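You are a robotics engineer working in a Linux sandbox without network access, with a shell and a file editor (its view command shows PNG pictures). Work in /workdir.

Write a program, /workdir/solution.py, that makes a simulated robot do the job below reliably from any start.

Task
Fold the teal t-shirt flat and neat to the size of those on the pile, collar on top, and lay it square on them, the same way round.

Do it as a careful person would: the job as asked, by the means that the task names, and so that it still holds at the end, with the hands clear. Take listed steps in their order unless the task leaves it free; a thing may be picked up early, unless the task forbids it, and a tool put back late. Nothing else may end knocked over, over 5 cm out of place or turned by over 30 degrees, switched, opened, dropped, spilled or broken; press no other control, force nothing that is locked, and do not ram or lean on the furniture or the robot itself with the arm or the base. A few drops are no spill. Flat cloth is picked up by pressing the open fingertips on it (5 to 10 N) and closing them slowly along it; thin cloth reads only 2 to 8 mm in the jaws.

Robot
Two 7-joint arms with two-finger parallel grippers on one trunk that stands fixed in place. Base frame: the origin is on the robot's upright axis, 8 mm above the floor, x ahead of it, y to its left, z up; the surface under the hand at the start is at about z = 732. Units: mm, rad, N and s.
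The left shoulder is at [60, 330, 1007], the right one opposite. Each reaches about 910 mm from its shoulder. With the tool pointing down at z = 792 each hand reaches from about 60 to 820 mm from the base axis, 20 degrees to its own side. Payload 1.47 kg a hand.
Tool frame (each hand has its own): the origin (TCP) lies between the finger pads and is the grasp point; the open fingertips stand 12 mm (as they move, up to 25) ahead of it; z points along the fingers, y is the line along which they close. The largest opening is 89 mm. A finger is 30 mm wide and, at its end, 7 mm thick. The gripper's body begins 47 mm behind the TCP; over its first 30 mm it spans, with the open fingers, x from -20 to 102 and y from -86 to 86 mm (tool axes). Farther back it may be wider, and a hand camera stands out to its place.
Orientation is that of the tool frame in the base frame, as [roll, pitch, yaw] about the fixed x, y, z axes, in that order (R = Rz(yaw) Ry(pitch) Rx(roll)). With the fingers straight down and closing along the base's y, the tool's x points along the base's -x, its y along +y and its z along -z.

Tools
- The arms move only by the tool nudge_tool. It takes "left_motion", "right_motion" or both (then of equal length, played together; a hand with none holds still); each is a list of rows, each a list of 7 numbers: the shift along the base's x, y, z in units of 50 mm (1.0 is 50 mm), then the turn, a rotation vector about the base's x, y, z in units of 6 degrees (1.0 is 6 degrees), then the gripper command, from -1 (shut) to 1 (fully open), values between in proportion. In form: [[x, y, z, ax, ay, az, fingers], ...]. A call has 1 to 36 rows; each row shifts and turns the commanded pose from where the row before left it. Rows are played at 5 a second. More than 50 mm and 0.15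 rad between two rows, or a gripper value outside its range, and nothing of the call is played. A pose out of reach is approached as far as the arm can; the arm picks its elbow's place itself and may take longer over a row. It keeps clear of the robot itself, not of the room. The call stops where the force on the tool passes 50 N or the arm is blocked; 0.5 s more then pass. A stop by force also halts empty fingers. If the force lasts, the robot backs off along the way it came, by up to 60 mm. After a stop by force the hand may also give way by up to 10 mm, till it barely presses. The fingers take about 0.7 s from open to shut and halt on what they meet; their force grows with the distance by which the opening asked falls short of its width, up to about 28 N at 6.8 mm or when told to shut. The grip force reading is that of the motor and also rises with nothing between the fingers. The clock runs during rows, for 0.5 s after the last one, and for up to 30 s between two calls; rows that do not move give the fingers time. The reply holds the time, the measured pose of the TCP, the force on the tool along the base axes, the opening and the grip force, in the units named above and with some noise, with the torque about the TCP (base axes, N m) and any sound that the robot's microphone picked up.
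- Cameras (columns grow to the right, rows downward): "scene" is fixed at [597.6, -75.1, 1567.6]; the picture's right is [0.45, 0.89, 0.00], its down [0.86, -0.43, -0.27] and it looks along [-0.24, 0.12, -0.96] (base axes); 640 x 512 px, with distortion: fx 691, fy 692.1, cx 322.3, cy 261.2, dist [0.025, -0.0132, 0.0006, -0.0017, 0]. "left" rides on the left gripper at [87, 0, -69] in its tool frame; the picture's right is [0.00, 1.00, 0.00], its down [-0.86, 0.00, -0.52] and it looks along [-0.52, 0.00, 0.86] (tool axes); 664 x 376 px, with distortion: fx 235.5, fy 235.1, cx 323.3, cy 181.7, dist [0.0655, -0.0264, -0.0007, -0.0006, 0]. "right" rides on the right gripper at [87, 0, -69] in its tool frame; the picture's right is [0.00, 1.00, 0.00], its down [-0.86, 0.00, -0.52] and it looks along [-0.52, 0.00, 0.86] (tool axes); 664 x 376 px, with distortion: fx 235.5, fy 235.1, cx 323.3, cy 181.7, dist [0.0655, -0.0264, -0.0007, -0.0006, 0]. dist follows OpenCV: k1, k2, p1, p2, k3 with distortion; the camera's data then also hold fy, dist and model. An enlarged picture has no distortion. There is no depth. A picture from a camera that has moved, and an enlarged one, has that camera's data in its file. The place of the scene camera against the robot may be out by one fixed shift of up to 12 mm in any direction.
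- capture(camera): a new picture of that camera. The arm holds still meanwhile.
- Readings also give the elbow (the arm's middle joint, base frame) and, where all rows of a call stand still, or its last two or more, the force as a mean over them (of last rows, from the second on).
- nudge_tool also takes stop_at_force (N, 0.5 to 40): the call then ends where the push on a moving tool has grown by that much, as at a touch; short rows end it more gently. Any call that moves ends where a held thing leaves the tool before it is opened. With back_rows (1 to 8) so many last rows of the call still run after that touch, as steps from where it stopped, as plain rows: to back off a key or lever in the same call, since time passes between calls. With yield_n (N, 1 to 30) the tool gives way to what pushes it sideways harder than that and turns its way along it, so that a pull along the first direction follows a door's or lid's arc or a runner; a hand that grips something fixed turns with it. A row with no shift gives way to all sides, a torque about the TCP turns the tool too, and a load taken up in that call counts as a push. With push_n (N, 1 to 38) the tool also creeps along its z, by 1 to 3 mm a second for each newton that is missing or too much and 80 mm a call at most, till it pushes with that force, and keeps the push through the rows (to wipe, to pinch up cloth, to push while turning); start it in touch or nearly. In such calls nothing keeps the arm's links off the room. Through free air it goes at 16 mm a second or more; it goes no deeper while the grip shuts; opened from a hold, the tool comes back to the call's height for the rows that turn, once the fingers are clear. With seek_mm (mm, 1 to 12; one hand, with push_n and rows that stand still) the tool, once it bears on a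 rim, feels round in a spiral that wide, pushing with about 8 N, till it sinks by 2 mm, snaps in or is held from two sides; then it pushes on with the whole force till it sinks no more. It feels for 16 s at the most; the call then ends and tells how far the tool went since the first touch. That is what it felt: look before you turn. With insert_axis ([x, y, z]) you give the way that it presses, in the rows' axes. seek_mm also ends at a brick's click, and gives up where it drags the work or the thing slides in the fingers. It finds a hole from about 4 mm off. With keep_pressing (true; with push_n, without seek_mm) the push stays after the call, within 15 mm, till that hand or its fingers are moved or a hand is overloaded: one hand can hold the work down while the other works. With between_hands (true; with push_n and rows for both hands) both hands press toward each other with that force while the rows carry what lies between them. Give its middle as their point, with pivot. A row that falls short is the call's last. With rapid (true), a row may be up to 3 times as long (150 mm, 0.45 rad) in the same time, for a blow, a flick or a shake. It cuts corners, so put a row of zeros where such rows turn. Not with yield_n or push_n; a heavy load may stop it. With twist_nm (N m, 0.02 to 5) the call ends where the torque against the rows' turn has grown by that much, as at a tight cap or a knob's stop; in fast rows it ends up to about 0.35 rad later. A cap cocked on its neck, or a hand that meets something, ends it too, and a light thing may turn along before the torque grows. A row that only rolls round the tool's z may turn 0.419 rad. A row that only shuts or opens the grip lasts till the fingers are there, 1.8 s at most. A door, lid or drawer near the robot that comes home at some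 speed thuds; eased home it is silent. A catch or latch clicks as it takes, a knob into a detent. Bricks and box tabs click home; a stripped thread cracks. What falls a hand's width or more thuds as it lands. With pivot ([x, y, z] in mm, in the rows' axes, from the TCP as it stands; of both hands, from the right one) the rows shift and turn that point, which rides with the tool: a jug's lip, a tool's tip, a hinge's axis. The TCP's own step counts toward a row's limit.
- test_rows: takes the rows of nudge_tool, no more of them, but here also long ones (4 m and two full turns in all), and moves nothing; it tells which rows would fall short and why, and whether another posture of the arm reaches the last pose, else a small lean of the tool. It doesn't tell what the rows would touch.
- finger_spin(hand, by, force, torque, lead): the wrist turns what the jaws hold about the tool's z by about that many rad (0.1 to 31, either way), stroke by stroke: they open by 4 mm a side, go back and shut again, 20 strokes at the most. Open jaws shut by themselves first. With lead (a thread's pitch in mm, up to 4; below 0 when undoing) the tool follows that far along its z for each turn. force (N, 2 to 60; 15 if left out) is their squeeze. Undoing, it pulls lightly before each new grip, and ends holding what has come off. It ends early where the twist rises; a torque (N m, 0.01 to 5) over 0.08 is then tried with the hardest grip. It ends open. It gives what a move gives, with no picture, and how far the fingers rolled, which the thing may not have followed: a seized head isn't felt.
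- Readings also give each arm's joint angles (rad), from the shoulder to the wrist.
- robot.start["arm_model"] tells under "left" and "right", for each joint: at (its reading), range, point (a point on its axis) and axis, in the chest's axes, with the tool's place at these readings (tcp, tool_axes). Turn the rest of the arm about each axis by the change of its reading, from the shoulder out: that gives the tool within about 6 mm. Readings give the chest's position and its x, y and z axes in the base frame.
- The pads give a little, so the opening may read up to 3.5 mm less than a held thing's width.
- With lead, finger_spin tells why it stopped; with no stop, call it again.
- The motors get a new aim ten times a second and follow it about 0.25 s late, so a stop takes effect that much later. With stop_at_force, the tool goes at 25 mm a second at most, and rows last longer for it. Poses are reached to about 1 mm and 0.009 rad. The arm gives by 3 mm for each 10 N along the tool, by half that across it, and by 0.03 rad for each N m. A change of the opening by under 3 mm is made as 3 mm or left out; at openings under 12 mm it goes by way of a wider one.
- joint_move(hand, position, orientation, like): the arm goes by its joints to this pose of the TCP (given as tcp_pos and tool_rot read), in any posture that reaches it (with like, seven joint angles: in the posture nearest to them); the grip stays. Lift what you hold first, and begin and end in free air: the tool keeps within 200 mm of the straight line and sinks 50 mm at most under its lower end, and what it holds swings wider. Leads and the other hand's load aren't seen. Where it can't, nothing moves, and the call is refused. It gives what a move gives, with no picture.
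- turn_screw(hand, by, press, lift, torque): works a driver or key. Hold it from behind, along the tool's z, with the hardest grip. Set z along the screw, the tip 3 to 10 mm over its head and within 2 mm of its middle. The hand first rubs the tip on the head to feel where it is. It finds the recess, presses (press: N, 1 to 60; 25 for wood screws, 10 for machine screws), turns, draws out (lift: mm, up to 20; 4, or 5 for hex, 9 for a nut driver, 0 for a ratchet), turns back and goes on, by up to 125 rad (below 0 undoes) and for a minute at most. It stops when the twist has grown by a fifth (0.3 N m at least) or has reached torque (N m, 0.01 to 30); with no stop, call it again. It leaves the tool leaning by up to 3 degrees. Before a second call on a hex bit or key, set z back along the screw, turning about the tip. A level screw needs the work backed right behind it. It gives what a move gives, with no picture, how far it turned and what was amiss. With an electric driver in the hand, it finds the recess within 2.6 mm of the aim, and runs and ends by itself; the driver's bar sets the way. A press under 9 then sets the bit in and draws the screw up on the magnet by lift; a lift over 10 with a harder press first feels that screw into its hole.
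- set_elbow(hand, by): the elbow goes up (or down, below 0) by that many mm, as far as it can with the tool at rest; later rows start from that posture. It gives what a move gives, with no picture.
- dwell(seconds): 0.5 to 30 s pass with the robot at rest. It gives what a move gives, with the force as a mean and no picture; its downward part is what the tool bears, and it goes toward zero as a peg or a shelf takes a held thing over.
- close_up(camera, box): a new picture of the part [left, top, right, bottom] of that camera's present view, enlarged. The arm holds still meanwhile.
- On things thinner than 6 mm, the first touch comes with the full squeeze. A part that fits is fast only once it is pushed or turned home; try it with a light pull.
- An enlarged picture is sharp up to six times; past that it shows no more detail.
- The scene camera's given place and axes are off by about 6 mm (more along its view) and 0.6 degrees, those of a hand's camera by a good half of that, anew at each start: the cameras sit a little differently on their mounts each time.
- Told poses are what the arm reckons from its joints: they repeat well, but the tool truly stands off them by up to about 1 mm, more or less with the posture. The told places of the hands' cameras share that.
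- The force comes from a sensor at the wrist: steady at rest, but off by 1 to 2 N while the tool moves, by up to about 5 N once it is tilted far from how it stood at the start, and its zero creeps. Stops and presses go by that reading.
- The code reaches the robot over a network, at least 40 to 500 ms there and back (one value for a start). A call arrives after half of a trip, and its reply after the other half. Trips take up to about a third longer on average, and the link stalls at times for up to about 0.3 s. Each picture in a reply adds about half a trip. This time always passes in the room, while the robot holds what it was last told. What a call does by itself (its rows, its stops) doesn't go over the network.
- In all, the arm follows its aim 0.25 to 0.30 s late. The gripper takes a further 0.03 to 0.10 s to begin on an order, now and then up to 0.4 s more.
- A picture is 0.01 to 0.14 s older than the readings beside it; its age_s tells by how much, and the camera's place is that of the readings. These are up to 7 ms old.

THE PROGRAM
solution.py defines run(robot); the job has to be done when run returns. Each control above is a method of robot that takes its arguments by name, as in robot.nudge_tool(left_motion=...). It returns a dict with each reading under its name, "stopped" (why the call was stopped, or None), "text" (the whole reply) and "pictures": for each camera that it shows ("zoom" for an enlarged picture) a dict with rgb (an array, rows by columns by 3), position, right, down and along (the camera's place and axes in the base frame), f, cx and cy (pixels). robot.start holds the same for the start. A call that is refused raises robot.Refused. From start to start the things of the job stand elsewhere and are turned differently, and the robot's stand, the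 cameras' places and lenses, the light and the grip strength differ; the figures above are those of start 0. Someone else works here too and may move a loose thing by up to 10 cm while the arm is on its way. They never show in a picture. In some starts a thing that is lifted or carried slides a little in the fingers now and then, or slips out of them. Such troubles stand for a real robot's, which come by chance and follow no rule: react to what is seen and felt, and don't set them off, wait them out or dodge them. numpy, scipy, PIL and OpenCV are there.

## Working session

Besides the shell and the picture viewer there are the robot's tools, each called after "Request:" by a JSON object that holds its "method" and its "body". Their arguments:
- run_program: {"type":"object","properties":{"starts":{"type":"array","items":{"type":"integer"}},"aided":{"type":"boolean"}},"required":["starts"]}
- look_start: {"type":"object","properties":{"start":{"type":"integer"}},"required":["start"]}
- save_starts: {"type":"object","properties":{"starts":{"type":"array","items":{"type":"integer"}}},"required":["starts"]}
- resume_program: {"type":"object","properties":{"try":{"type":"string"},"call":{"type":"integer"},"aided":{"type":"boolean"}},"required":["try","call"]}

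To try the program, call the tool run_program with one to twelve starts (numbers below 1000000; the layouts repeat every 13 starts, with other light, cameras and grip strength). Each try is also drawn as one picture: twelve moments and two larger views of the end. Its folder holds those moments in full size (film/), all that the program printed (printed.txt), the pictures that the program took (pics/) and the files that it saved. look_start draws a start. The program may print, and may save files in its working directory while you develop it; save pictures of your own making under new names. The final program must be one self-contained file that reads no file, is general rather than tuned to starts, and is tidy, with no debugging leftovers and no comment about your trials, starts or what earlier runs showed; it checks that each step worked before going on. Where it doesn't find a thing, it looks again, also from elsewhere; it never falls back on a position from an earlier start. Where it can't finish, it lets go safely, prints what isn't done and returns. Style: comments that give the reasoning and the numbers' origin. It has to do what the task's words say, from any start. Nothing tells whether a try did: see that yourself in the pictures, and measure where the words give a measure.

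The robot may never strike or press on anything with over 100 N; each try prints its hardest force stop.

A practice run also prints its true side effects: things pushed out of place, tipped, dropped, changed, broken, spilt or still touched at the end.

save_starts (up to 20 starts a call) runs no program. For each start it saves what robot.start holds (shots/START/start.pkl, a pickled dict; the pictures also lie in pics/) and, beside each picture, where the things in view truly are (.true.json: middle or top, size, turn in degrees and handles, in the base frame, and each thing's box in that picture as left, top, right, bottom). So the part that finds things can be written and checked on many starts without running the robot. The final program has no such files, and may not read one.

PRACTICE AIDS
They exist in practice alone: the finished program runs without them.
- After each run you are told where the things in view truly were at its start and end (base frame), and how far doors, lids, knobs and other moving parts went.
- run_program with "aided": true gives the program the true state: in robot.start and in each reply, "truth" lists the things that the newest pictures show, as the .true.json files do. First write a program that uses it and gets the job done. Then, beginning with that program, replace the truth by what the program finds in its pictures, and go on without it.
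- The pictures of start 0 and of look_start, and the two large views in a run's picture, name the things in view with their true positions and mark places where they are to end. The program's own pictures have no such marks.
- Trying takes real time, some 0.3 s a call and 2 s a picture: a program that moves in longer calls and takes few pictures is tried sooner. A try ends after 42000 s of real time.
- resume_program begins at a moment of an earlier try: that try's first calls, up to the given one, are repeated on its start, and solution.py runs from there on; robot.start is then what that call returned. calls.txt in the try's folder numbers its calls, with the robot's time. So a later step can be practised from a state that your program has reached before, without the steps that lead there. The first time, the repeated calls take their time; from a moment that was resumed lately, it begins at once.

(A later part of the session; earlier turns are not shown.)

```bash
cd /workdir && cat src/40_bench.py
```

```text
# ------------------------------------------------------------------ the bench

class Grip:
    """A pinch: the pose with the jaws open, the pose with them shut, and the held spot in tool axes."""

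    def __init__(self, hand, start, shut, closing, spot, strain):
        self.hand, self.start, self.shut, self.closing, self.strain = hand, start, shut, closing, strain
        self.place, self.z = spot[:2], spot[2]
        self.spot = (spot - shut.point) @ shut.rot

    def pose(self, spot, turned):
        """The pose that brings the held spot there, with the tool turned from how it took hold."""
        rot = turned @ self.shut.rot
        return Pose(spot - rot @ self.spot, rot, 0)


class Bench:
    """The table, the pile on it, and the plain things the hands do there."""

    def __init__(self, robot):
        self.robot = robot
        self.arms = Arms(robot)
        self.hands = HANDS      # those that reach the table
        self.z = 750.0          # the usual height of a table, till it is seen and felt
        self.pile_height = 42.0  # likewise for a pile of two shirts
        self.where = None       # the shirt's last known place
        self.pile = None        # the frame of the pile's top shirt
        self.plan = None        # the grid for these two maps of distances:
        self.on_table = self.off_pile = None

    def at(self, place, height):
        return np.array([place[0], place[1], self.z + height])

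    def go(self, path, **options):
        stopped = self.arms.go(path, **options)
        if stopped:
            raise Setback(stopped)

    # Finding things

    def survey(self):
        """Finds the shirt, the table's height and edges, and the pile."""
        arms = self.arms
        first = {camera: balanced(picture) for camera, picture in self.robot.start["pictures"].items()}
        pictures = [dict(first[hand], clear=arms.clear_of_fingers(hand, first[hand])) for hand in HANDS]
        self.search(first.values())
        self.hands = tuple(hand for hand in HANDS if norm(self.where - arms.shoulder[hand][:2]) < 1000)
        if not self.hands:
            raise GiveUp("the shirt is out of reach")
        self.settle(self.viewpoints(self.where))
        near = [arms.picture(hand) for hand in self.hands]
        if len(near) == 1:
            near.append(self.look_beside(250 if self.hands == ("left",) else -250))
        # Two sight lines to the heap give a first height, close enough to start feeling for the table.
        heap = meeting_point([p["position"] for p in near], [rays(p, middle_pixel(shirt_pixels(p)))[0] for p in near])
        log('heap', heap) #D
        self.where, self.z = heap[:2], heap[2]
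        self.map_table(pictures + near)
        self.spot_pile(near)
        self.feel_table(Sight(near, self.where, self.z))
        for aside in (0, -300, 300):
            if aside:
                near.append(self.look_beside(aside))
            self.map_table(pictures + near)
            if self.spot_pile(near) and self.measure_pile():
                break
        else:
            raise GiveUp("there is no pile of folded shirts in view")
        self.pile_height = self.feel(self.nearer(self.pile.origin), self.pile.origin, self.pile_height) + 2 - self.z
        show('table', self.plan, self.plan.lay(near[-1], self.z, near[-1]['rgb'])[0], [self.table_edge, self.pile.place(FOLDED)]) #D

    def nearer(self, place):
        return min(self.hands, key=lambda hand: norm(place - self.arms.shoulder[hand][:2]))

    def look_down(self, place, height=520):
        """One picture from straight above a place."""
        hand = self.nearer(place)
        self.arms.go([(self.viewpoints(place, hand, height), BRISK)])
        return self.arms.picture(hand)

    def look_beside(self, left):
        return self.look_down(self.where + left * leftward(unit(self.where)))

    def search(self, pictures=()):
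        """Finds the shirt roughly: in these pictures, or else by looking all round the robot."""
        around = (self.look_down(620 * direction(angle)) for angle in np.radians((0, -45, -90, -20, 20, 45, 90)))
        for picture in itertools.chain(sorted(pictures, key=lambda p: -shirt_pixels(p).sum()), around):
            pixels = shirt_pixels(picture)
            if pixels.sum() > 1500:  # half of the heap, from 0.7 m
                self.where = on_plane(picture, middle_pixel(pixels), self.z)[0]
                return
        raise GiveUp("there is no teal shirt in view")

    def settle(self, poses):
        """Takes the arms to these poses in their easiest posture. One may have to wait for the other."""
        waiting = list(poses)
        for hand in 2 * waiting:
            if hand in waiting:
                try:
                    self.arms.swing_to(hand, poses[hand])
                    waiting.remove(hand)
                except self.robot.Refused:
                    continue
        if waiting:
            self.arms.go([(poses, BRISK)])

    def map_table(self, pictures):
        self.plan = plan = Top(self.where, 900, 5.0)
        seen = np.zeros((plan.size, plan.size), bool)
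        for picture in pictures:
            shirt = shirt_pixels(picture)
            if shirt.sum() > 1500:
                patch = grown(table_pixels(picture["rgb"], shirt, picture["clear"]), 3)  # blur ate the rim
                seen |= plan.lay(picture, self.z, patch.astype(np.float32))[0] > 0.5
        if not seen.any():
            raise GiveUp("the shirt does not lie on a table")
        self.table_edge = cv2.convexHull(plan.outline(seen).astype(np.float32))[:, 0]
        self.on_table = plan.depth(plan.fill(self.table_edge))
        self.off_pile = np.full(seen.shape, 999.0)

    def pile_colour(self, top, picture):
        """Where a picture shows the pile's top shirt. Its outline is that of its rounded edges, 10 mm down."""
        _, printed = cloth_score(picture["rgb"])
        colour = coloured(picture["rgb"]) & ~grown(printed, 3) & picture["clear"]
        return ((top.lay(picture, self.z + self.pile_height - 10, colour.astype(np.float32))[0] > 0.5)
                & (self.plan.read(self.on_table, top.xy) > -30))

    def spot_pile(self, pictures):
        """Finds the pile roughly: the largest patch on the table that has a strong colour but is not the shirt."""
        pile = largest(opened(np.any([self.pile_colour(self.plan, picture) for picture in pictures], 0), 4))
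        if pile.any():
            self.pile = Frame(self.plan.point(middle_pixel(pile)), 0)
            self.off_pile = -self.plan.depth(pile)
        return pile.any()

    def measure_pile(self):
        """Measures the pile from straight above, where its height does not shift its outline."""
        place = self.pile.origin
        for height in (380, 520, 380, 450):
            top = Top(place, 320, 2.0)
            mask = self.pile_colour(top, self.look_down(place, height))
            mask &= grown(largest(opened(mask, 12)), 12)
            if not mask.any():
                continue
            pile, miss = fit_folded(top.outline(grown(mask, 2)))  # shade hides its outer 4 mm
            place = pile.origin
            log('pile', pile.origin, np.degrees(wrap(pile.angle)), miss, np.ptp(pile.own(top.outline(mask)), axis=0), _DBG.get('pile')) #D
            if miss < 5:
                self.pile, self.off_pile = pile, -self.plan.depth(self.plan.fill(pile.place(FOLDED)))
                return True
        return False

    def pile_moved(self, picture, margin):
        """Whether a picture shows the pile beyond its known outline, or bare table within it."""
        top = Top(self.pile.origin, 260, 4.0)
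        colour = opened(self.pile_colour(top, picture), 3)
        shown = picture["clear"] & ~grown(cloth_score(picture["rgb"])[0] > TEAL, 6) & (picture["rgb"].min(2) > 90)
        bare = ~colour & (top.lay(picture, self.z + self.pile_height - 10, shown.astype(np.float32))[0] > 0.99)
        off = self.plan.read(self.off_pile, top.xy)
        beyond = ndimage.binary_propagation(colour & (off < 0), mask=colour) & (off > margin)
        log('pile moved?', top.area(beyond), top.area(bare & (off < -margin))) #D
        return top.area(beyond | bare & (off < -margin)) > 1000  # a strip of 5 mm along one side

    def feel(self, hand, place, height):
        """Touches what the pictures put at about this height; returns its true z."""
        above = self.arms.eased(hand, Pose(self.at(place, height + 40), tool(bearing(self.arms.outward(hand, place))), 18))
        high = self.arms.eased(hand, above.moved(100 * UP))
        self.go([({hand: high}, BRISK), ({hand: above}, 30)])
        if not self.arms.go([({hand: above.moved(-100 * UP)}, 3)], stop_at_force=4):
            raise GiveUp("the table is not where the pictures put it")
        z = self.arms.measured(hand).lowest()
        log('felt', self.z + height, z) #D
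        self.go([({hand: high}, CARRY)])
        return z

    def feel_table(self, sight):
        """Finds the table's height by touching a bare place."""
        places = self.plan.xy[::4, ::4].reshape(-1, 2)
        room = np.minimum(self.room(places), cKDTree(sight.top.xy[sight.mask][::7]).query(places)[0])
        hand = self.hands[0]
        cost = (norm(places - self.arms.aim[hand].point[:2]) + 50 * self.arms.lean_needed(hand, places, self.z)
                + 20 * np.maximum(130 - room, 0))
        self.z = self.feel(hand, places[np.argmin(cost)], 0)
        self.arms.floor = self.z + 110  # a wrist's radius, and room for the pile under it

    def room(self, places):
        """Distance from the table's edge or the pile, whichever is nearer."""
        return np.minimum(self.plan.read(self.on_table, places), self.plan.read(self.off_pile, places) - 20)

    def ground(self, place):
        return self.pile_height if self.plan.read(self.off_pile, place) < 0 else 0

    def aside(self, busy, places):
        """The pose, by hand, that keeps an idle hand out of the way while the busy ones work at these places."""
        poses = {}
        for hand in set(self.hands) - set(busy):
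            side = 1 if hand == "left" else -1
            point = self.at((420, side * max(np.max(side * np.asarray(places)[:, 1]) + 350, 330)), 400)
            poses[hand] = self.arms.eased(hand, Pose(point, tool(bearing(self.arms.outward(hand, point)), 0.3), WIDE))
        return poses

    def viewpoints(self, place, only=None, height=520):
        """Poses that look at a place: from both sides, or with only one hand from straight above."""
        hands = [only] if only else self.hands
        views = self.aside(hands, [place])
        for hand in hands:
            eye = place + (len(hands) - 1) * np.array([-40, 200 if hand == "left" else -200])
            views[hand] = self.arms.viewpoint(hand, self.at(eye, height), self.at(place, 0))
        return views

    def look(self, height=4):
        """Looks at the shirt, whose edges lie about this high over its support, till all of it is in view."""
        sight = None
        for _ in range(3):
            # On the pile it is seen just as the pile was measured, so that the camera's errors cancel.
            ground = self.ground(self.where)
            only = self.nearer(self.pile.origin) if ground else None
            views = self.viewpoints(self.where, only)
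            if any(norm(self.arms.aim[hand].point - pose.point) > 50 for hand, pose in views.items()):
                self.arms.go([(views, BRISK)])
            self.settle({hand: pose for hand, pose in views.items() if self.arms.cramped(hand)})
            pictures = {hand: self.arms.picture(hand) for hand in ([only] if only else self.hands)}
            try:
                sight = Sight(pictures.values(), self.where, self.z + ground + height)
            except Setback:
                self.search()
                continue
            self.where = sight.centre
            if sight.whole and self.ground(self.where) == ground:
                break
        if sight is None:
            raise GiveUp("the shirt is not on the table")
        record(self, sight, list(pictures.values())[0], only or self.hands[0], ground + height) #D
        if not ground and self.pile_moved(pictures[self.nearer(self.pile.origin)], 30):
            self.measure_pile()
        return sight

    # Taking hold and letting go

    def hands_for(self, a, b):
        """Which hand takes which of two places so that the arms do not cross."""
        return min((HANDS, HANDS[::-1]), key=lambda hands: sum(
            norm(place - self.arms.shoulder[hand][:2]) for hand, place in zip(hands, (a, b))))

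    def abreast(self, left, right):
        """1 if hands at these places stand side by side, 0 if one is behind the other, below 0 if crossed."""
        ahead = sum(direction(bearing((left + right) / 2 - self.arms.shoulder[hand][:2])) for hand in HANDS)
        return np.sin(bearing(left - right) - bearing(ahead))

    def strain(self, hand, places):
        """The lean, in degrees, that a hand needs at these places, with extra for what makes a pinch unsure."""
        lean = self.arms.lean_needed(hand, places, self.z)
        nearness = 300 - norm(places - self.arms.shoulder[hand][:2])
        return lean + np.clip(6 * (lean - 34), 0, 300) + np.maximum(nearness, 0) / 2

    def effort(self, *places):
        """The strain of getting a hand to each of one or two places, with the arms uncrossed."""
        efforts = []
        for hands in itertools.permutations(self.hands, len(places)):
            at = dict(zip(hands, places))
            crossed = len(at) == 2 and self.abreast(at["left"], at["right"]) < -0.6
            efforts.append(999 * crossed + sum(self.strain(hand, place) for hand, place in at.items()))
        return np.min(efforts, 0, initial=1999)

    def grips(self, place, across, opening, slack, sweep=True, rake=0.0, hands=None):
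        """The ways to pinch at place, shutting along `across` or up to slack (rad) off it.

        With sweep, one finger stays at the place and the other comes to it, moving along `across`;
        rake lifts the first of them, for thick cloth. Far places need a lean. The tool leans only
        about its closing line, so that both fingertips still meet the table."""
        found = []
        for hand in hands or self.hands:
            if self.plan.read(self.on_table, place) < 5 or self.arms.lean_needed(hand, place, self.z) > 90:
                continue
            outward, spot = bearing(self.arms.outward(hand, place)), self.at(place, self.ground(place))
            own = []
            for flip, off in itertools.product((0, np.pi), np.linspace(-slack, slack, 7)):
                heading = wrap(bearing(leftward(across)) + flip + off - outward)
                if abs(heading) > WRIST_TURN:
                    continue
                closing = direction(bearing(across) + off)
                for lean in np.radians(np.arange(-18, 49, 6)):
                    rot = swing(closing, rake) @ tool(outward + heading, lean)
                    # A leaning finger touches with its rear corner, so that is what goes to the place.
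                    ahead = 0.7 * FINGER_HALF * np.clip(lean / 0.35, -1, 1) * direction(outward + heading)
                    shut = Pose(self.at(place + ahead, 0), rot, 0).resting(spot[2])
                    travel = sweep * opening / 2 * rot[:, 1] * np.sign(rot[:2, 1] @ closing)
                    start = shut.moved(-travel, opening).resting(spot[2])
                    if self.arms.reaches(hand, start) and (spot[2] > self.z or self.clear_of_pile(start)):
                        own.append(Grip(hand, start, shut, closing, spot, abs(lean) + abs(off) + abs(heading) / 20))
            found += sorted(own, key=lambda grip: grip.strain)[:24]
        return found

    def clear_of_pile(self, pose):
        fingers = np.array([(x, y * (pose.opening / 2 + thick), z) for x in (-FINGER_HALF, FINGER_HALF)
                            for y in (-1, 1) for thick, z in ((7, 0), (20, -self.pile_height))])
        # The shirts under the top one stick out by up to 14 mm.
        return self.plan.read(self.off_pile, pose.point[:2] + fingers @ pose.rot[:2].T).min() > 16

    def edge_grips(self, edge, inward, bite, slack=0.8, **options):
        """The ways to take an edge: one finger holds the cloth down, the other turns the edge up against it."""
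        return self.grips(edge + bite * inward, inward, bite + 10, slack, **options)

    def held(self, grip, place, height, turned=STRAIGHT):
        """The pose that holds the pinched spot there, leant as reach demands, with the camera off the table."""
        pose = grip.pose(self.at(place, height), turned)
        dip = np.arcsin(-pose.rot[2, 0]) - 0.4
        if dip > 0:
            pose.rot = swing(unit(pose.rot[:2, 0]), dip) @ pose.rot
        pose = grip.pose(self.at(place, height), self.arms.eased(grip.hand, pose).rot @ grip.shut.rot.T)
        ground = self.ground(place)
        return pose.resting(max(pose.lowest(), self.z + max(min(height, ground + 12), ground)))

    def twisted(self, grip, place, angle):
        """The tool's turn about the upright by this angle, or as far as the wrist follows at that place."""
        heading = wrap(bearing(grip.shut.rot[:, 0]) - bearing(self.arms.outward(grip.hand, place)))
        return turn(UP, np.clip(heading + angle, -WRIST_TURN, WRIST_TURN) - heading)

    def choose(self, spots, route, tests=8, steady=0.7):
        """The easiest grips on one or two spots that can follow a route, with the poses along it.

        route(spot's number, grip) gives the (place, height, turn of the tool) to pass."""
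        arms = self.arms

        def able(number, grips):
            for grip in grips:
                steps = route(number, grip)
                poses = [self.held(grip, *step) for step in steps]
                if all(arms.stretch(grip.hand, pose) < arms.span + 8 for pose in poses):
                    eased = max(norm(turn_between(step[2] @ grip.shut.rot, pose.rot)) for step, pose in zip(steps, poses))
                    yield grip.strain + steady * eased + (arms.stretch(grip.hand, grip.shut) / 900) ** 2, grip, poses

        choices = []
        for choice in itertools.product(*itertools.starmap(able, enumerate(spots))):
            costs, grips, poses = zip(*choice)
            gap = np.inf
            if len(grips) == 2:
                gap = 0 if grips[0].hand == grips[1].hand else min(a.gap(b) for a, b in zip(*poses))
            if gap > HAND_GAP:
                steps = [{grip.hand: pose for grip, pose in zip(grips, step)} for step in zip(*poses)]
                choices.append((sum(costs) + 3 / gap, {grip.hand: grip for grip in grips}, steps))
        refused = []
        for cost, grips, steps in sorted(choices, key=lambda choice: choice[0]):
            # When the same hands have failed at the same spots again and again, the others get their turn.
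            if refused.count(list(grips)) >= tests:
                continue
            path = self.approach(grips, steps) + [({hand: grip.start for hand, grip in grips.items()}, CARRY)]
            path += [(step, CARRY) for step in steps]
            if arms.hands_clear(path + self.rise(steps[-1])):
                if arms.can(path):
                    log('grips', cost, [(h, int(np.degrees(bearing(g.shut.rot[:, 0]))), int(np.degrees(np.arcsin(np.clip(g.shut.rot[2, 0], -1, 1)))), int(np.degrees(np.arccos(np.clip(-steps[-1][h].rot[2, 2], -1, 1))))) for h, g in grips.items()]) #D
                    return grips, steps
                refused.append(list(grips))
        log('no way', [len(s) for s in spots], len(choices), len(refused)) #D
        raise OutOfReach("the hands cannot get to the cloth there")

    def drawn_back(self, hand, pose, height):
        """A pose above this one and nearer to the hand's own shoulder, where it is not under the other arm."""
        return self.arms.eased(hand, pose.moved(np.append(-0.5 * height * self.arms.outward(hand, pose.point), height)))

    def approach(self, grips, steps):
        """The path that brings the open jaws to just above the cloth, and an idle hand out of the way."""
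        high = {hand: self.drawn_back(hand, grip.start, 85) for hand, grip in grips.items()}
        high.update(self.aside(grips, [self.where] + [pose.point[:2] for step in steps for pose in step.values()]))
        return [(high, BRISK), ({hand: grip.start.moved(24 * UP) for hand, grip in grips.items()}, 40)]

    def pinch(self, grips, steps, heap=False, layers=0.0, deeper=0.0, least=0.7):
        """Presses the open fingertips on the cloth and shuts them along it, rising by `layers` at the end."""
        arms = self.arms
        path = self.approach(grips, steps)
        # Flat cloth is pressed with about 7 N when the fingertips are sent to the level of the table top.
        level = dict.fromkeys(grips, (-0.5 if layers else -1.2) - deeper)

        def pressed(hands):
            return {hand: grips[hand].start.moved(level[hand] * UP) for hand in hands}

        if heap:  # its thickness is unknown and has to be felt
            self.go(path)
            path, feeling = [], list(grips)
            while feeling and (stopped := arms.go([(pressed(feeling), 5)], stop_at_force=5)):
                for hand in list(feeling):
                    height = arms.aim[hand].lowest() - grips[hand].z
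                    if f"{OTHER[hand]} hand" not in stopped or height < 3:
                        level[hand] = max(height - 2.5, -1.5)
                        feeling.remove(hand)
        path.append((pressed(grips), 8.2))
        for share in (0.25, 0.5, 0.75, 1, 1):
            rise = layers * max(2 * share - 1, 0)
            path.append(({hand: grip.start.towards(grip.shut, share).resting(grip.z + level[hand] + rise)
                          for hand, grip in grips.items()}, 20))
        self.go(path)
        if min(arms.measured(hand).opening for hand in grips) < least:
            self.go(self.release({hand: arms.aim[hand].moved(5 * UP) for hand in grips},
                                 [-grip.closing for grip in grips.values()], 20 + 3 * layers))
            raise Setback("the jaws caught too little cloth")

    def check_hold(self, hands):
        for hand in hands:
            if not self.arms.holds(hand):
                raise Setback(f"the {hand} hand has no cloth")

    def release(self, poses, outwards, stroke, opening=26):
        """The legs that undo a pinch: the outer finger draws off, the inner one strokes the edge flat.

        The jaws then come level and open wider, so that no cloth goes up with them."""
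        ajar, off, clear = {}, {}, {}
        for (hand, pose), outward in zip(poses.items(), outwards):
            closing = pose.rot[:, 1] * np.sign(pose.rot[:2, 1] @ outward)
            level = swing(unit(closing[:2]), -np.arcsin(closing[2])) @ pose.rot
            for leg, way, rot, jaws, rise in ((ajar, 0, pose.rot, opening, 0), (off, stroke, pose.rot, 44, 0),
                                              (clear, stroke + 12, level, 60, 14)):
                for share in np.linspace(1, 0, 11):  # beside the pile the stroke is cut short
                    point = pose.point + share * (jaws / 2 * closing + np.append(way * outward, 0))
                    leg[hand] = self.arms.eased(hand, Pose(point, rot, jaws)).resting(pose.lowest() + rise)
                    if pose.lowest() > self.z + self.pile_height or self.clear_of_pile(leg[hand]):
                        break
        return [(ajar, 12), (off, 14), (clear, 22)] + self.rise(clear)

    def rise(self, poses):
        above = {hand: self.arms.eased(hand, pose.moved(45 * UP)) for hand, pose in poses.items()}
        back = {hand: self.drawn_back(hand, pose, 60) for hand, pose in above.items()}
        return [(above, 26), (back, BRISK), (self.viewpoints(self.where), BRISK)]

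    def free_place(self, near, radius, cost):
        """The place with this much room round it that is nearest, counting cost(places) as distance."""
        places = self.plan.xy[::2, ::2].reshape(-1, 2)
        return places[np.argmin(norm(places - near) + 10 * np.maximum(radius - self.room(places), 0) + cost(places))]

    def slide(self, sight, goal, twist):
        """Lays one hand's open fingertips on the folded shirt, slides it to the goal and turns it there."""
        arms = self.arms
        options = []
        for hand, by in itertools.product(self.hands, (twist, twist - np.sign(twist) * 2 * np.pi)):
            first = bearing(arms.outward(hand, goal)) - by / 2
            places = np.linspace(sight.centre, goal, 3)[[0, 1, 2, 2, 2, 2, 2]]
            poses = [Pose(self.at(place, 0), tool(first + by * share), WIDE)
                     for place, share in zip(places, (0, 0, 0, 0.25, 0.5, 0.75, 1))]
            options.append((abs(by) + max(arms.stretch(hand, pose) for pose in poses) / 100, hand, poses))
        for _, hand, poses in sorted(options, key=lambda option: option[0]):
            path = [({hand: poses[0].resting(self.z + 140), **self.aside([hand], [sight.centre, goal])}, BRISK),
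                    ({hand: poses[0].resting(self.z + 30)}, 35)]
            if arms.can(path + [({hand: pose.resting(self.z + 8)}, 20) for pose in poses]):
                break
        else:
            raise OutOfReach("no hand can turn the shirt where it lies")
        self.go(path)
        # The pads grip cloth far better than the table does, so a light touch takes all of it along.
        arms.go([({hand: poses[0].resting(self.z + 1)}, 4)], stop_at_force=3.5)
        level = arms.aim[hand].lowest()
        self.where = goal
        log('spin', hand, sight.centre, goal, level - self.z) #D
        self.go([({hand: pose.resting(level)}, 20) for pose in poses[1:]] + self.rise({hand: poses[-1].resting(level)}))
        _DBG['name'] = 'spun' #D

    def let_go(self):
        """Sets down what is held, on free table in easy reach, opens the hands and takes them up."""
        arms = self.arms
        now = {hand: arms.aim[hand] for hand in self.hands}
        holding = [hand for hand in now if arms.holds(hand) and now[hand].point[2] > self.z + 130]
        if holding:
            middle = np.mean([now[hand].point[:2] for hand in holding], 0)
            goal = self.free_place(middle, 240, lambda places: 10 * sum(
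                arms.lean_needed(hand, places + offset, self.z) for hand in now for offset in (0, now[hand].point[:2] - middle)))
            over = {hand: arms.eased(hand, pose.moved(np.append(goal - middle, 0))) for hand, pose in now.items()}
            arms.go([(over, CARRY), ({hand: arms.eased(hand, over[hand].resting(self.z + 70)) for hand in holding}, 35)])
            self.where = goal
        ajar = {hand: arms.aim[hand].moved(3 * UP, max(arms.aim[hand].opening, 35)) for hand in now}
        above = {hand: self.drawn_back(hand, pose, max(self.z + 180 - pose.point[2], 0)) for hand, pose in ajar.items()}
        arms.go([(ajar, 25), (above, 35)])
        views = self.viewpoints(self.where)
        arms.go([(views, BRISK)])
        self.settle(views)
```

```bash
cd /workdir && cat src/10_see.py src/20_arms.py
```

```text
# ------------------------------------------------------------------- pictures

def project(picture, points):
    """Pixels of base-frame points; far outside the picture for points that it cannot show."""
    rel = np.asarray(points, np.float32) - np.float32(picture["position"])
    depth = rel @ np.float32(picture["along"])
    x, y = (np.clip(rel @ np.float32(picture[axis]) / np.maximum(depth, 1), -5, 5) for axis in ("right", "down"))
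    k1, k2, p1, p2, k3 = (float(k) for k in picture.get("dist", np.zeros(5)))
    r2 = x * x + y * y
    gain = 1 + r2 * (k1 + r2 * (k2 + r2 * k3))
    u = picture["cx"] + picture["f"] * (x * gain + 2 * p1 * x * y + p2 * (r2 + 2 * x * x))
    v = picture["cy"] + picture.get("fy", picture["f"]) * (y * gain + p1 * (r2 + 2 * y * y) + 2 * p2 * x * y)
    pixels = np.stack([u, v], -1).astype(np.float32)
    pixels[(depth < 1) | (gain < 0.9)] = -1e4  # past the picture's corners the lens model folds back
    return pixels


def rays(picture, pixels):
    """Base-frame directions of sight through pixels."""
    matrix = np.array([[picture["f"], 0, picture["cx"]],
                       [0, picture.get("fy", picture["f"]), picture["cy"]], [0, 0, 1]])
    flat = cv2.undistortPoints(np.array(pixels, float).reshape(-1, 1, 2), matrix,
                               np.array(picture.get("dist", np.zeros(5)), float))[:, 0]
    return flat @ np.array([picture["right"], picture["down"]]) + picture["along"]


def on_plane(picture, pixels, z):
    """Where the sight lines through pixels meet the level plane at height z."""
    sight = rays(picture, pixels)
    eye = np.asarray(picture["position"])
    return (eye + sight * ((z - eye[2]) / np.minimum(sight[:, 2:], -1e-3)))[:, :2]


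def meeting_point(eyes, sights):
    """The point nearest to several sight lines."""
    across = [np.eye(3) - np.outer(unit(s), unit(s)) for s in sights]
    return np.linalg.lstsq(sum(across), sum(a @ e for a, e in zip(across, eyes)), rcond=None)[0]


def balanced(picture):
    """The picture without its colour cast, judged by its bright greyish pixels (the table top)."""
    pixels = picture["rgb"][::4, ::4].reshape(-1, 3).astype(np.float32)
    bright = pixels.max(1)
    grey = (np.ptp(pixels, axis=1) < 0.22 * bright) & (bright > 90) & (bright < 250)
    if grey.mean() < 0.03:
        return picture
    cast = np.median(pixels[grey] / pixels[grey].mean(1, keepdims=True), 0)
    return dict(picture, rgb=np.clip(picture["rgb"] / cast + 0.5, 0, 255).astype(np.uint8))


def tealness(rgb):
    """How far red falls short of green and blue: about 0.5 on teal, 0 on grey, in any light."""
    red, green, blue = cv2.split(cv2.GaussianBlur(rgb, (3, 3), 0.7).astype(np.float32))
    score = (np.minimum(green, blue) - red) / (np.maximum(green, blue) + 8)
    return np.where((blue > 0.6 * green) & (blue < 1.35 * green), score, 0)


TEAL = 0.2  # a pixel that is half shirt and half (brighter) table scores about this


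def disc(radius):
    return cv2.getStructuringElement(cv2.MORPH_ELLIPSE, (2 * int(radius) + 1,) * 2)


def opened(mask, radius):
    return cv2.morphologyEx(mask.astype(np.uint8), cv2.MORPH_OPEN, disc(radius)) > 0


def grown(mask, radius):
    return cv2.dilate(mask.astype(np.uint8), disc(radius)) > 0


def largest(mask):
    count, labels, stats, _ = cv2.connectedComponentsWithStats(mask.astype(np.uint8))
    return labels == 1 + np.argmax(stats[1:, cv2.CC_STAT_AREA]) if count > 1 else mask.astype(bool)


def middle_pixel(mask):
    return np.argwhere(mask).mean(0)[::-1]


def shirt_pixels(picture):
    return largest(opened(tealness(picture["rgb"]) > TEAL, 2))


class Top:
    """A square grid on a level plane, on which pictures are laid as if seen from straight above."""

    def __init__(self, centre, half, pitch):
        self.pitch = pitch
        self.size = int(2 * half / pitch)
        self.origin = np.asarray(centre[:2], float) - half
        steps = np.arange(self.size, dtype=np.float32)
        self.xy = self.point(np.stack(np.meshgrid(steps, steps), -1)).astype(np.float32)

    def point(self, pixel):
        return self.origin + np.asarray(pixel) * self.pitch

    def pixel(self, point):
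        return (np.asarray(point) - self.origin) / self.pitch

    def lay(self, picture, z, *images):
        pixels = project(picture, np.dstack([self.xy, np.full(self.xy.shape[:2], z, np.float32)]))
        return [cv2.remap(image, pixels, None, cv2.INTER_LINEAR) for image in images]

    def read(self, image, points):
        index = np.clip(np.rint(self.pixel(points)).astype(int), 0, self.size - 1)
        return image[index[..., 1], index[..., 0]]

    def fill(self, polygon):
        mask = np.zeros((self.size, self.size), np.uint8)
        cv2.fillPoly(mask, [np.rint(self.pixel(polygon) * 16).astype(np.int32)], 1, shift=4)
        return mask > 0

    def outline(self, mask):
        """The mask's outer edge, anticlockwise as seen from above."""
        found = cv2.findContours(mask.astype(np.uint8), cv2.RETR_EXTERNAL, cv2.CHAIN_APPROX_NONE)[0]
        edge = max(found, key=cv2.contourArea)
        return self.point(edge[::1 if cv2.contourArea(edge, True) > 0 else -1, 0])

    def depth(self, mask):
        """Distance to the mask's edge in mm: above zero inside, below outside."""
        inside, outside = (cv2.distanceTransform(m.astype(np.uint8), cv2.DIST_L2, 5) for m in (mask, ~mask))
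        return np.where(mask, inside - 0.5, 0.5 - outside) * self.pitch

    def area(self, mask):
        return mask.sum() * self.pitch ** 2


def table_pixels(rgb, shirt, clear):
    """The smooth patch round the shirt that has the colour of the shirt's surroundings."""
    shade = np.log(cv2.GaussianBlur(rgb, (0, 0), 1.5).astype(np.float32) + 8)
    ring = grown(shirt, 22) & ~grown(shirt, 10) & clear
    if not ring.any():
        return ring
    change = shade - np.median(shade[ring], 0)
    light = change.mean(2)
    slope = np.hypot(*np.gradient(light))
    # Lamps and lens change the brightness across the top by far more than its tint, but slowly.
    alike = (norm(change - light[..., None]) < 0.06) & (np.abs(light) < 0.5) & (slope < 0.015) & clear
    labels = cv2.connectedComponents(opened(alike, 4).astype(np.uint8))[1]
    votes = np.bincount(labels[ring], minlength=2)[1:]
    return labels == 1 + np.argmax(votes) if votes.any() else np.zeros_like(ring)


# ----------------------------------------------------------------------- arms

WIDE = 89.0                             # the jaws' largest opening
TIP = np.array([0.0, 0.0, 24.5])        # the shut fingertips, in tool axes
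FINGER_HALF = 15.0                      # half a finger's width
LENS = np.array([87.0, 0.0, -69.0])     # the hand camera, in tool axes
# Balls that enclose the fingers, the gripper, the wrist and the camera: x, y, z from the tips, and radius.
HAND_SHAPE = np.array([(0, 12, -15, 20), (0, -12, -15, 20), (0, 25, -48, 26), (0, -25, -48, 26),
                       (0, 40, -88, 34), (0, -40, -88, 34), (0, 22, -130, 44), (0, -22, -130, 44),
                       (0, 0, -180, 46), (0, 0, -230, 50), (0, 0, -280, 56),
                       (94, 0, -110, 34), (58, 0, -155, 22)], float)
HAND_GAP = 8.0                          # the least room left between the two hands
WRIST_TURN = 2.3                        # of the wrist's 3.05 rad either way; the arm's posture uses up the rest
STRAIGHT = np.eye(3)                    # no turn
CARRY, BRISK = 45.0, 90.0               # mm a row: with cloth in the jaws, and with empty hands


def shortening(opening):
    """How far the fingertips draw back as they open: they swing on 55 mm links, straight at 18 mm."""
    return 54.4 - np.sqrt(55.0 ** 2 - (opening / 2 - 9) ** 2)


class Pose:
    """Where a hand's fingertips are, how the tool is turned and how far the jaws are open."""

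    def __init__(self, point, rot, opening):
        self.point, self.rot, self.opening = np.asarray(point, float), rot, opening

    @property
    def tcp(self):
        return self.point - self.rot @ TIP

    def moved(self, shift=0.0, opening=None):
        return Pose(self.point + shift, self.rot, self.opening if opening is None else opening)

    def lowest(self):
        """Height of the lowest corner of the fingertips and of the gripper's body."""
        tips = [(x, y * (self.opening / 2 + 7), -shortening(self.opening))
                for x in (-FINGER_HALF, FINGER_HALF) for y in (-1, 1)]
        body = [(x, y, -47 - TIP[2]) for x in (-20, 102) for y in (-86, 86)]
        return self.point[2] + np.min(np.array(tips + body) @ self.rot[2])

    def resting(self, z):
        """The pose, raised or lowered till its lowest corner is at z."""
        return self.moved((z - self.lowest()) * UP)

    def gap(self, other):
        """Clear distance between two hands; the robot's own check leaves out grippers and cameras."""
        mine, theirs = (pose.point + HAND_SHAPE[:, :3] @ pose.rot.T for pose in (self, other))
        return np.min(norm(mine[:, None] - theirs) - HAND_SHAPE[:, 3:] - HAND_SHAPE[:, 3])

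    def towards(self, other, share):
        return Pose(self.point + (other.point - self.point) * share,
                    turn(turn_between(self.rot, other.rot), share) @ self.rot,
                    self.opening + (other.opening - self.opening) * share)


class Arms:
    """Moves the hands along paths. A path is a list of legs: ({hand: Pose}, mm a row)."""

    def __init__(self, robot):
        self.robot = robot
        self.state = robot.start
        self.aim = {hand: self.measured(hand) for hand in HANDS}
        for hand in HANDS: #D
            if self.aim[hand].opening < 15 and self.state[hand + '_finger_force'] > 5: self.aim[hand].opening = 0 #D
        note(robot.start); _DBG['calls'] = 0 #D
        self.floor = 870.0  # the least height for a wrist's middle; set when the table has been felt
        self.shoulder = {}
        for hand in HANDS:
            model = robot.start["arm_model"][hand]
            joints = np.array(model["point"])
            self.shoulder[hand] = joints[0] + self.state["chest position"]
        # Both arms are built alike. 20 mm are kept back from the stretched arm's span.
        self.span = norm(joints[3] - joints[0]) + norm(joints[4] - joints[3]) - 20
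        hand_axis, from_wrist = np.array(model["tool_axes"][2]), np.array(model["tcp"]) - joints[4]
        self.hand_length = from_wrist @ hand_axis + TIP[2]
        self.hand_offset = norm(np.cross(from_wrist, hand_axis))

    def measured(self, hand):
        rot = Rotation.from_euler("xyz", self.state[hand + "_tool_rot"]).as_matrix()
        return Pose(self.state[hand + "_tcp_pos"] + rot @ TIP, rot, self.state[hand + "_gripper_width"])

    def force(self, hand):
        return np.array(self.state[hand + "_contact_force"])

    def holds(self, hand):
        """Empty jaws shut to nothing; the thinnest pinch of cloth keeps them about 2 mm apart."""
        return self.aim[hand].opening == 0 and self.state[hand + "_gripper_width"] > 0.7

    def easy_posture(self, hand, pose):
        """Joint angles near those that reach a pose with the elbow up, which leaves every joint most room."""
        sign = self.robot.start["arm_model"][hand]["axis"][0][2]
        return [float(sign * bearing(pose.point - self.shoulder[hand])), 0, 0, 1.8, 0, 1.2, 0]

    def cramped(self, hand):
        """Whether the elbow has swung so far aside that one more errand could take a joint to its end."""
        off = np.subtract(self.state[hand + "_joint angles"], self.easy_posture(hand, self.aim[hand]))
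        return np.abs(off[[0, 2]]).max() > 1.0

    # What the arms can reach

    def outward(self, hand, point):
        return unit(point[:2] - self.shoulder[hand][:2])

    def stretch(self, hand, pose):
        """Distance from shoulder to wrist, which sits off the tool's axis on the shoulder's side."""
        rel = pose.point - self.hand_length * pose.rot[:, 2] - self.shoulder[hand]
        along = rel @ pose.rot[:, 2]
        return np.hypot(along, norm(rel - along * pose.rot[:, 2]) - self.hand_offset)

    def wrist_height(self, pose):
        return pose.point[2] - self.hand_length * pose.rot[2, 2] - self.hand_offset * norm(pose.rot[:2, 2])

    def reaches(self, hand, pose):
        return self.stretch(hand, pose) <= self.span

    def lean_needed(self, hand, places, z):
        """The outward lean, in degrees, that lets the fingertips reach these places; 999 if none does."""
        leans = np.radians(np.arange(0, 91, 5))
        rise = z - self.shoulder[hand][2] + self.hand_length * np.cos(leans) - self.hand_offset * np.sin(leans)
        reach = self.hand_length * np.sin(leans) + self.hand_offset * np.cos(leans)
        reach = np.where(np.abs(rise) < self.span, reach + np.sqrt(np.abs(self.span ** 2 - rise ** 2)), 0)
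        last = np.argmax(reach) + 1
        distance = norm(np.asarray(places)[..., :2] - self.shoulder[hand][:2])
        lean = np.interp(distance, reach[:last], np.degrees(leans[:last]), right=999)
        return np.where(distance < 250, 999, lean)  # nearer than this the hand meets its own arm's foot

    def eased(self, hand, pose):
        """The pose, with the tool leant outward as far as it must be to get there."""
        step = swing(self.outward(hand, pose.point), np.radians(3))
        while not self.reaches(hand, pose):
            leant = Pose(pose.point, step @ pose.rot, pose.opening)
            if self.wrist_height(leant) < self.floor or self.stretch(hand, leant) > self.stretch(hand, pose):
                break
            pose = leant
        return pose

    def viewpoint(self, hand, eye, target):
        """The pose that sees target from eye, or from as near to eye as the arm gets."""
        eye = np.array(eye, float)
        for _ in range(40):
            outward = self.outward(hand, eye)
            sight = unit(target - eye)
            # With 24 degrees of lean the spot under the camera lies in the picture's finger-free part.
            rot = swing(unit(sight[:2]), np.arccos(-sight[2])) @ tool(bearing(outward), np.radians(24))
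            pose = Pose(eye + rot @ (TIP - LENS), rot, WIDE)
            if self.reaches(hand, pose):
                break
            eye -= np.append(15 * outward, 3)
        return pose

    # Moving

    @staticmethod
    def row(a, b):
        return [*((b.tcp - a.tcp) / 50).tolist(), *(np.degrees(turn_between(a.rot, b.rot)) / 6).tolist(),
                float(np.clip(2 * b.opening / WIDE - 1, -1, 1))]

    def rows(self, path, whole=False):
        """The path as rows for each hand (with whole, one row a leg), each row's leg, and the last poses."""
        now = {hand: self.aim[hand] for poses, _ in path for hand in poses}
        rows, legs = {hand: [] for hand in now}, []
        for leg, (poses, pace) in enumerate(path):
            count = 1
            for hand, pose in poses.items():
                angle = norm(turn_between(now[hand].rot, pose.rot))
                way = norm(pose.point - now[hand].point) + TIP[2] * angle
                jaws = abs(pose.opening - now[hand].opening)
                # A plain row may turn 0.15 rad, a rapid one more; the jaws make about 30 mm in a row.
                count = max(count, way / pace, angle / (0.24 if pace > CARRY else 0.14), jaws / 30)
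            count = 1 if whole else int(np.ceil(count - 1e-6))
            for hand, start in now.items():
                steps = [start.towards(poses.get(hand, start), k / count) for k in range(count + 1)]
                rows[hand] += [self.row(a, b) for a, b in zip(steps, steps[1:])]
            legs += [leg] * count
            now.update(poses)
        return rows, legs, now

    def hands_clear(self, path):
        now = dict(self.aim)
        for poses, _ in path:
            for share in (0.33, 0.66, 1):
                left, right = (now[hand].towards(poses.get(hand, now[hand]), share) for hand in HANDS)
                if left.gap(right) < HAND_GAP:
                    return False
            now.update(poses)
        return True

    def can(self, path):
        """Whether the robot finds the whole path in reach and clear of itself."""
        rows = self.rows(path[:36], whole=True)[0]
        try:
            text = self.robot.test_rows(**{hand + "_motion": rows[hand] for hand in rows})["text"]
        except self.robot.Refused as refusal:
            text = str(refusal)
        note({}); 'every row' in text or log('test', text) #D
        return "every row is in reach" in text

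    def go(self, path, **options):
        """Plays a path; returns why it was stopped, or None. A hand that falls short goes on with its next leg."""
        rows, legs, ends = self.rows(path)
        if max(pace for _, pace in path) > CARRY:
            options["rapid"] = True
        for first in range(0, len(legs), 36):
            self.state = self.robot.nudge_tool(
                **{hand + "_motion": rows[hand][first:first + 36] for hand in rows}, **options)
            note(self.state) #D
            stopped = self.state["stopped"]
            cut = re.search(r"(?:stopped in|(left|right) hand out of reach.*?) rows? (\d+)", self.state["text"])
            if cut or stopped:
                break
        last = min(first + int(cut[2]) if cut else first + 36, len(legs)) - 1
        for hand, end in ends.items():
            # Rows count from the commanded pose. Where a call was cut off, that is where the hand stands.
            there = self.measured(hand)
            short = norm(there.point - end.point) > 8 or norm(turn_between(there.rot, end.rot)) > 0.06
            log(' ', hand[0], len(rows[hand]), there.point, 'w', there.opening, 'F', self.force(hand), 'q', np.array(self.state[hand + '_joint angles']).round(1), *(('SHORT', there.point - end.point, norm(turn_between(there.rot, end.rot))) if short else ())) #D
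            self.aim[hand] = there.moved(opening=(rows[hand][last][6] + 1) * WIDE / 2) if short or cut or stopped else end
        extra = [l for l in self.state['text'].split('\n') if not l.startswith(('left_', 'right_', 'chest', 'time', 'left joints', 'right joints', 'truth'))] #D
        if extra: log('   !', ' / '.join(extra)[:400]) #D
        if cut and not stopped:
            (poses, pace), *rest = path[legs[last]:]
            if len(poses) == 2:
                rest.insert(0, ({OTHER[cut[1]]: poses[OTHER[cut[1]]]}, pace))
            return self.go(rest, **options) if rest else None
        return stopped

    def swing_to(self, hand, pose):
        """Goes to a pose by the joints, into the easy posture."""
        self.state = self.robot.joint_move(
            hand=hand, position=pose.tcp.tolist(), like=self.easy_posture(hand, pose),
            orientation=Rotation.from_matrix(pose.rot).as_euler("xyz").tolist())
        note(self.state); log('  jm', hand, np.array(self.state[hand + '_joint angles']).round(1)) #D
        self.aim[hand] = self.measured(hand).moved(opening=self.aim[hand].opening)

    # Seeing

    def picture(self, hand, box=None):
        """A picture of a hand camera, whole or enlarged; "clear" marks what its fingers do not hide."""
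        reply = self.robot.capture(camera=hand) if box is None else self.robot.close_up(camera=hand, box=box)
        note(reply) #D
        picture = balanced(reply["pictures"][hand if box is None else "zoom"])
        return dict(picture, clear=self.clear_of_fingers(hand, picture))

    def clear_of_fingers(self, hand, picture):
        pose = self.measured(hand)
        clear = np.ones(picture["rgb"].shape[:2], np.uint8)
        for side in (-1, 1):
            # A finger and its links, a few mm too large: (half width, thickness, distance from the tip).
            shape = [(x * half, side * (pose.opening / 2 + y), z - shortening(pose.opening))
                     for half, thick, z in ((19, 12, 3), (20, 20, -35), (22, 40, -60))
                     for x in (-1, 1) for y in (-5, thick)]
            pixels = project(dict(picture, dist=np.zeros(5)), pose.point + np.array(shape) @ pose.rot.T)
            cv2.fillConvexPoly(clear, cv2.convexHull(np.rint(pixels).astype(np.int32)), 0)
        return clear > 0
```

```bash
cd /workdir && cat src/30_shirt.py; cat dev/lay.py; cat dev/variants.py; cat dev/build.sh; cat dev/ed.py
```

```text
# ------------------------------------------------------------------ the shirt

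# A flat t-shirt's outline, in mm: across from its middle line, and along from the hem to the collar.
HEM, ARMPIT, CUFF_LOW, CUFF_TOP, SHOULDER, NECK = np.array(
    [(155, 0), (156, 250), (195, 245), (240, 322), (145, 384), (47, 427)], float)
HALF_OUTLINE = np.array([HEM, ARMPIT, CUFF_LOW, CUFF_TOP, SHOULDER, NECK, (20, 414)])
MIRROR = np.array([-1.0, 1.0])
OUTLINE = np.vstack([HALF_OUTLINE, (HALF_OUTLINE * MIRROR)[::-1]])


def traced(polygon, step):
    """Evenly spaced points round a closed polygon."""
    ring = np.vstack([polygon, polygon[:1]])
    way = np.append(0, np.cumsum(norm(np.diff(ring, axis=0))))
    marks = np.arange(0, way[-1], step)
    return np.stack([np.interp(marks, way, ring[:, k]) for k in (0, 1)], -1)


TRACE = traced(OUTLINE, 8)
BODY_TRACE = TRACE[(TRACE[:, 1] >= SHOULDER[1]) | (TRACE[:, 1] < 220)]  # the sleeves lie too variously to count

# A folded shirt like those on the pile, about its middle. The hem lies level with the shoulders' corners.
WIDTH, LENGTH = 188.0, 229.0
CORNER = np.array([WIDTH / 2, np.interp(WIDTH / 2, (NECK[0], SHOULDER[0]), (NECK[1], SHOULDER[1]))])
HALF_FOLDED = np.array([(WIDTH / 2, NECK[1] - LENGTH), CORNER, *HALF_OUTLINE[-2:]]) - (0, NECK[1] - LENGTH / 2)
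FOLDED = np.vstack([HALF_FOLDED, (HALF_FOLDED * MIRROR)[::-1]])


class Frame:
    """A garment's own axes on the table: across, and along towards its collar."""

    def __init__(self, origin, angle):
        self.origin, self.angle = np.asarray(origin, float), angle
        self.along = direction(angle)
        self.across = -leftward(self.along)

    def way(self, own):
        return np.asarray(own) @ np.array([self.across, self.along])

    def place(self, own):
        return self.origin + self.way(own)

    def own(self, place):
        return (np.asarray(place) - self.origin) @ np.array([self.across, self.along]).T


def fit_outline(edge, model, frames):
    """Slides the model's points onto an edge from several first guesses: the best frame and its mean miss."""
    tree = cKDTree(edge)

    def slid(frame, limits):
        for limit in limits:
            miss, index = tree.query(frame.place(model))
            weight = 1 / (1 + (miss / limit) ** 2) ** 2
            own, seen = (np.average(points, 0, weight) for points in (model, edge[index]))
            m = ((model - own) * weight[:, None]).T @ (edge[index] - seen)
            angle = np.arctan2(m[0, 1] - m[1, 0], m[0, 0] + m[1, 1]) + np.pi / 2
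            frame = Frame(seen - Frame((0, 0), angle).way(own), angle)
        return frame, np.minimum(tree.query(frame.place(model))[0], 30).mean()

    best, _ = min((slid(frame, (60, 60, 40, 40, 25, 25, 15, 15)) for frame in frames), key=lambda result: result[1])
    return slid(best, np.linspace(30, 10, 40))


def fit_folded(edge):
    """The frame of a folded shirt with this outline, and the mean miss."""
    centre, _, angle = cv2.minAreaRect(edge.astype(np.float32))
    return fit_outline(edge, traced(FOLDED, 5), [Frame(centre, np.radians(angle + 90 * k)) for k in range(4)])


def coloured(rgb):
    """Pixels of a strong colour other than teal."""
    hsv = cv2.cvtColor(cv2.GaussianBlur(rgb, (3, 3), 0.7), cv2.COLOR_RGB2HSV)
    return (hsv[..., 1] > 105) & (hsv[..., 2] > 70) & (tealness(rgb) < TEAL / 2)


def cloth_score(rgb):
    """Like tealness, but the chest print counts as cloth too. Also marks the print."""
    score = tealness(rgb)
    teal = opened(score > TEAL, 1)
    within = np.zeros(score.shape, np.uint8)
    if teal.any():
        cv2.fillConvexPoly(within, cv2.convexHull(np.argwhere(teal & largest(grown(teal, 3)))[:, ::-1]), 1)
    red, green, blue = cv2.split(cv2.GaussianBlur(rgb, (3, 3), 0.7).astype(np.float32))
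    # Yellow, and its blend with teal, lacks blue; the orange of the pile also lacks green.
    yellow = np.where((within > 0) & (green > 0.76 * red), (green - blue) / (green + 8), 0)
    return np.maximum(score, yellow), (yellow > 0.4) & (red > 0.9 * green)


class Sight:
    """The shirt as seen from above: what one picture shows as cloth and no other as bare."""

    def __init__(self, pictures, centre, z, half=450):
        self.top = top = Top(centre, half, 2.0)
        score = np.full((top.size, top.size), np.inf, np.float32)
        printed = np.zeros(score.shape, bool)
        for picture in pictures:
            layers = np.dstack([*cloth_score(picture["rgb"]), picture["clear"]])
            cloth, colour, clear = cv2.split(top.lay(picture, z, layers.astype(np.float32))[0])
            score = np.where(clear > 0.99, np.minimum(score, cloth), score)
            printed |= colour > 0.5
        self.unseen = np.isinf(score)
        self.mask = ndimage.binary_fill_holes(largest(opened((score > TEAL) & ~self.unseen, 1)))
        self.area = top.area(self.mask)
        if self.area < 3000:
            raise Setback("the shirt is not in view")
        self.print_area = top.area(printed & ~grown(~self.mask, 3))
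        self.edge = top.outline(self.mask)
        self.centre = top.point(middle_pixel(self.mask))
        self.whole = (grown(self.mask, 2) & self.unseen).sum() < 15
        self.rgb = np.zeros((top.size, top.size, 3), np.uint8) #D
        for p in pictures: #D
            rgb, clear = top.lay(p, z, p['rgb'], p['clear'].astype(np.float32)); self.rgb[clear > 0.99] = rgb[clear > 0.99] #D

    def inward(self, place, radius=35):
        """From a place on the edge towards the cloth round it."""
        cloth = self.top.xy[self.mask]
        return unit(cloth[norm(cloth - place) < radius].mean(0) - place)

    def edge_along(self, place, way):
        """Where a line from a place on the cloth leaves it."""
        line = place + np.arange(0, 300)[:, None] * unit(way)
        return line[np.argmin(self.top.read(self.mask, line))]

    def reach(self, frame, way, low, high):
        """How far the outline reaches along one of the frame's axes, between two marks on the other."""
        own = frame.own(self.edge)
        other = own @ np.abs(way[::-1])
        return np.max(own[(other >= low) & (other <= high)] @ way, initial=-np.inf)

    def tips(self):
        """The corners of the outline, sharpest first, each with the share of cloth in a disc round it."""
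        kernel = disc(30 / self.top.pitch).astype(np.float32)
        share = self.top.read(cv2.filter2D(self.mask.astype(np.float32), -1, kernel / kernel.sum()), self.edge)
        found = []
        for k in np.argsort(share):
            if share[k] < 0.44 and all(norm(self.edge[k] - place) > 45 for place, _ in found):
                found.append((self.edge[k], share[k]))
        return found

    def neck(self):
        """The neck's frame, if the outline shows it: a shallow notch between two tips, on a line of symmetry."""
        hull = np.sort(cv2.convexHull(self.edge.astype(np.float32), returnPoints=False)[:, 0])
        best, neck = 0.835, None  # about the hollow of a shoulder, up to 83 % of a flat shirt mirrors onto itself
        for i, j in zip(hull, np.roll(hull, -1)):
            a, b = self.edge[[i, j]]
            half = norm(b - a) / 2
            if not 0.7 < half / NECK[0] < 1.3 or norm((a + b) / 2 - self.centre) < 178:
                continue
            chord = Frame((a + b) / 2, bearing(leftward(a - b)))
            notch = chord.own(np.roll(self.edge, -i, 0)[:(j - i) % len(self.edge)])
            depth = -notch[np.abs(notch[:, 0]) < 15, 1].mean()
            # 40 mm from the tips, flat shoulders have fallen away by 18 mm.
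            falls = [-self.reach(chord, (0, 1), u - 5, u + 5) for u in (half + 40, -half - 40)]
            axis = Frame(chord.origin, bearing(chord.origin - self.centre))
            symmetry = self.top.read(self.mask, axis.place(axis.own(self.top.xy[self.mask]) * MIRROR)).mean()
            if 4 < depth < 28 and 2 < min(falls) and max(falls) < 45 and symmetry > best:
                best, neck = symmetry, axis
        return neck

    def beside(self, neck, distance):
        """The places on the outline at this distance either side of the neck."""
        edge = np.roll(self.edge, -np.argmin(norm(self.edge - neck.origin)), 0)
        return edge[norm(edge - neck.origin) > distance][[0, -1]]


import json,os,pickle,numpy as np,collections
G=collections.OrderedDict()
for n in sorted(map(int,os.listdir('shots')),key=lambda n:(n%13,n)):
    T={}
    for c in ('scene','left','right'):
        for o in json.load(open(f'shots/{n}/pics/000_{c}.true.json'))['things']: T[o['name']]=o
    p=T.get('folded orange t-shirt',{}); t=T.get('teal t-shirt',{})
    d=int(np.hypot(p['centre'][0]-60,p['centre'][1]-330)) if p else 0
    k=(n%13,tuple(int(round(v,-1)) for v in t.get('centre',[])[:2]))
    G.setdefault(k,[f"pile {[int(v) for v in p.get('centre',[])[:2]]} {p.get('yaw')} dL {d}"]).append(n)
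for k,v in G.items(): print(k,*v)
import pickle,sys
def add(starts,variants):
    d={round(10*pickle.load(open(f'/workdir/shots/{s}/start.pkl','rb'))['pictures']['scene']['position'][0]):v for s,v in zip(starts,variants)}
    assert len(d)==len(starts)
    s=open('/workdir/solution.py').read().replace('VARIANTS = {}','VARIANTS = '+repr(d)); open('/workdir/solution.py','w').write(s)
#!/bin/bash
cd /workdir; cat "${@/#/src/}" > solution.py; python3 -m py_compile solution.py && wc -l solution.py
def sub(f,a,b,n=1):
    s=open(f).read(); assert s.count(a)>=1,(f,a); open(f,'w').write(s.replace(a,b) if n==0 else s.replace(a,b,n))
def between(f,a,b,new):
    s=open(f).read(); i=s.index(a); j=s.index(b,i) if b else len(s); open(f,'w').write(s[:i]+new+s[j:])
A,B,J,SE,SH,H='src/20_arms.py','src/40_bench.py','src/50_job.py','src/10_see.py','src/30_shirt.py','src/00_head.py'
```

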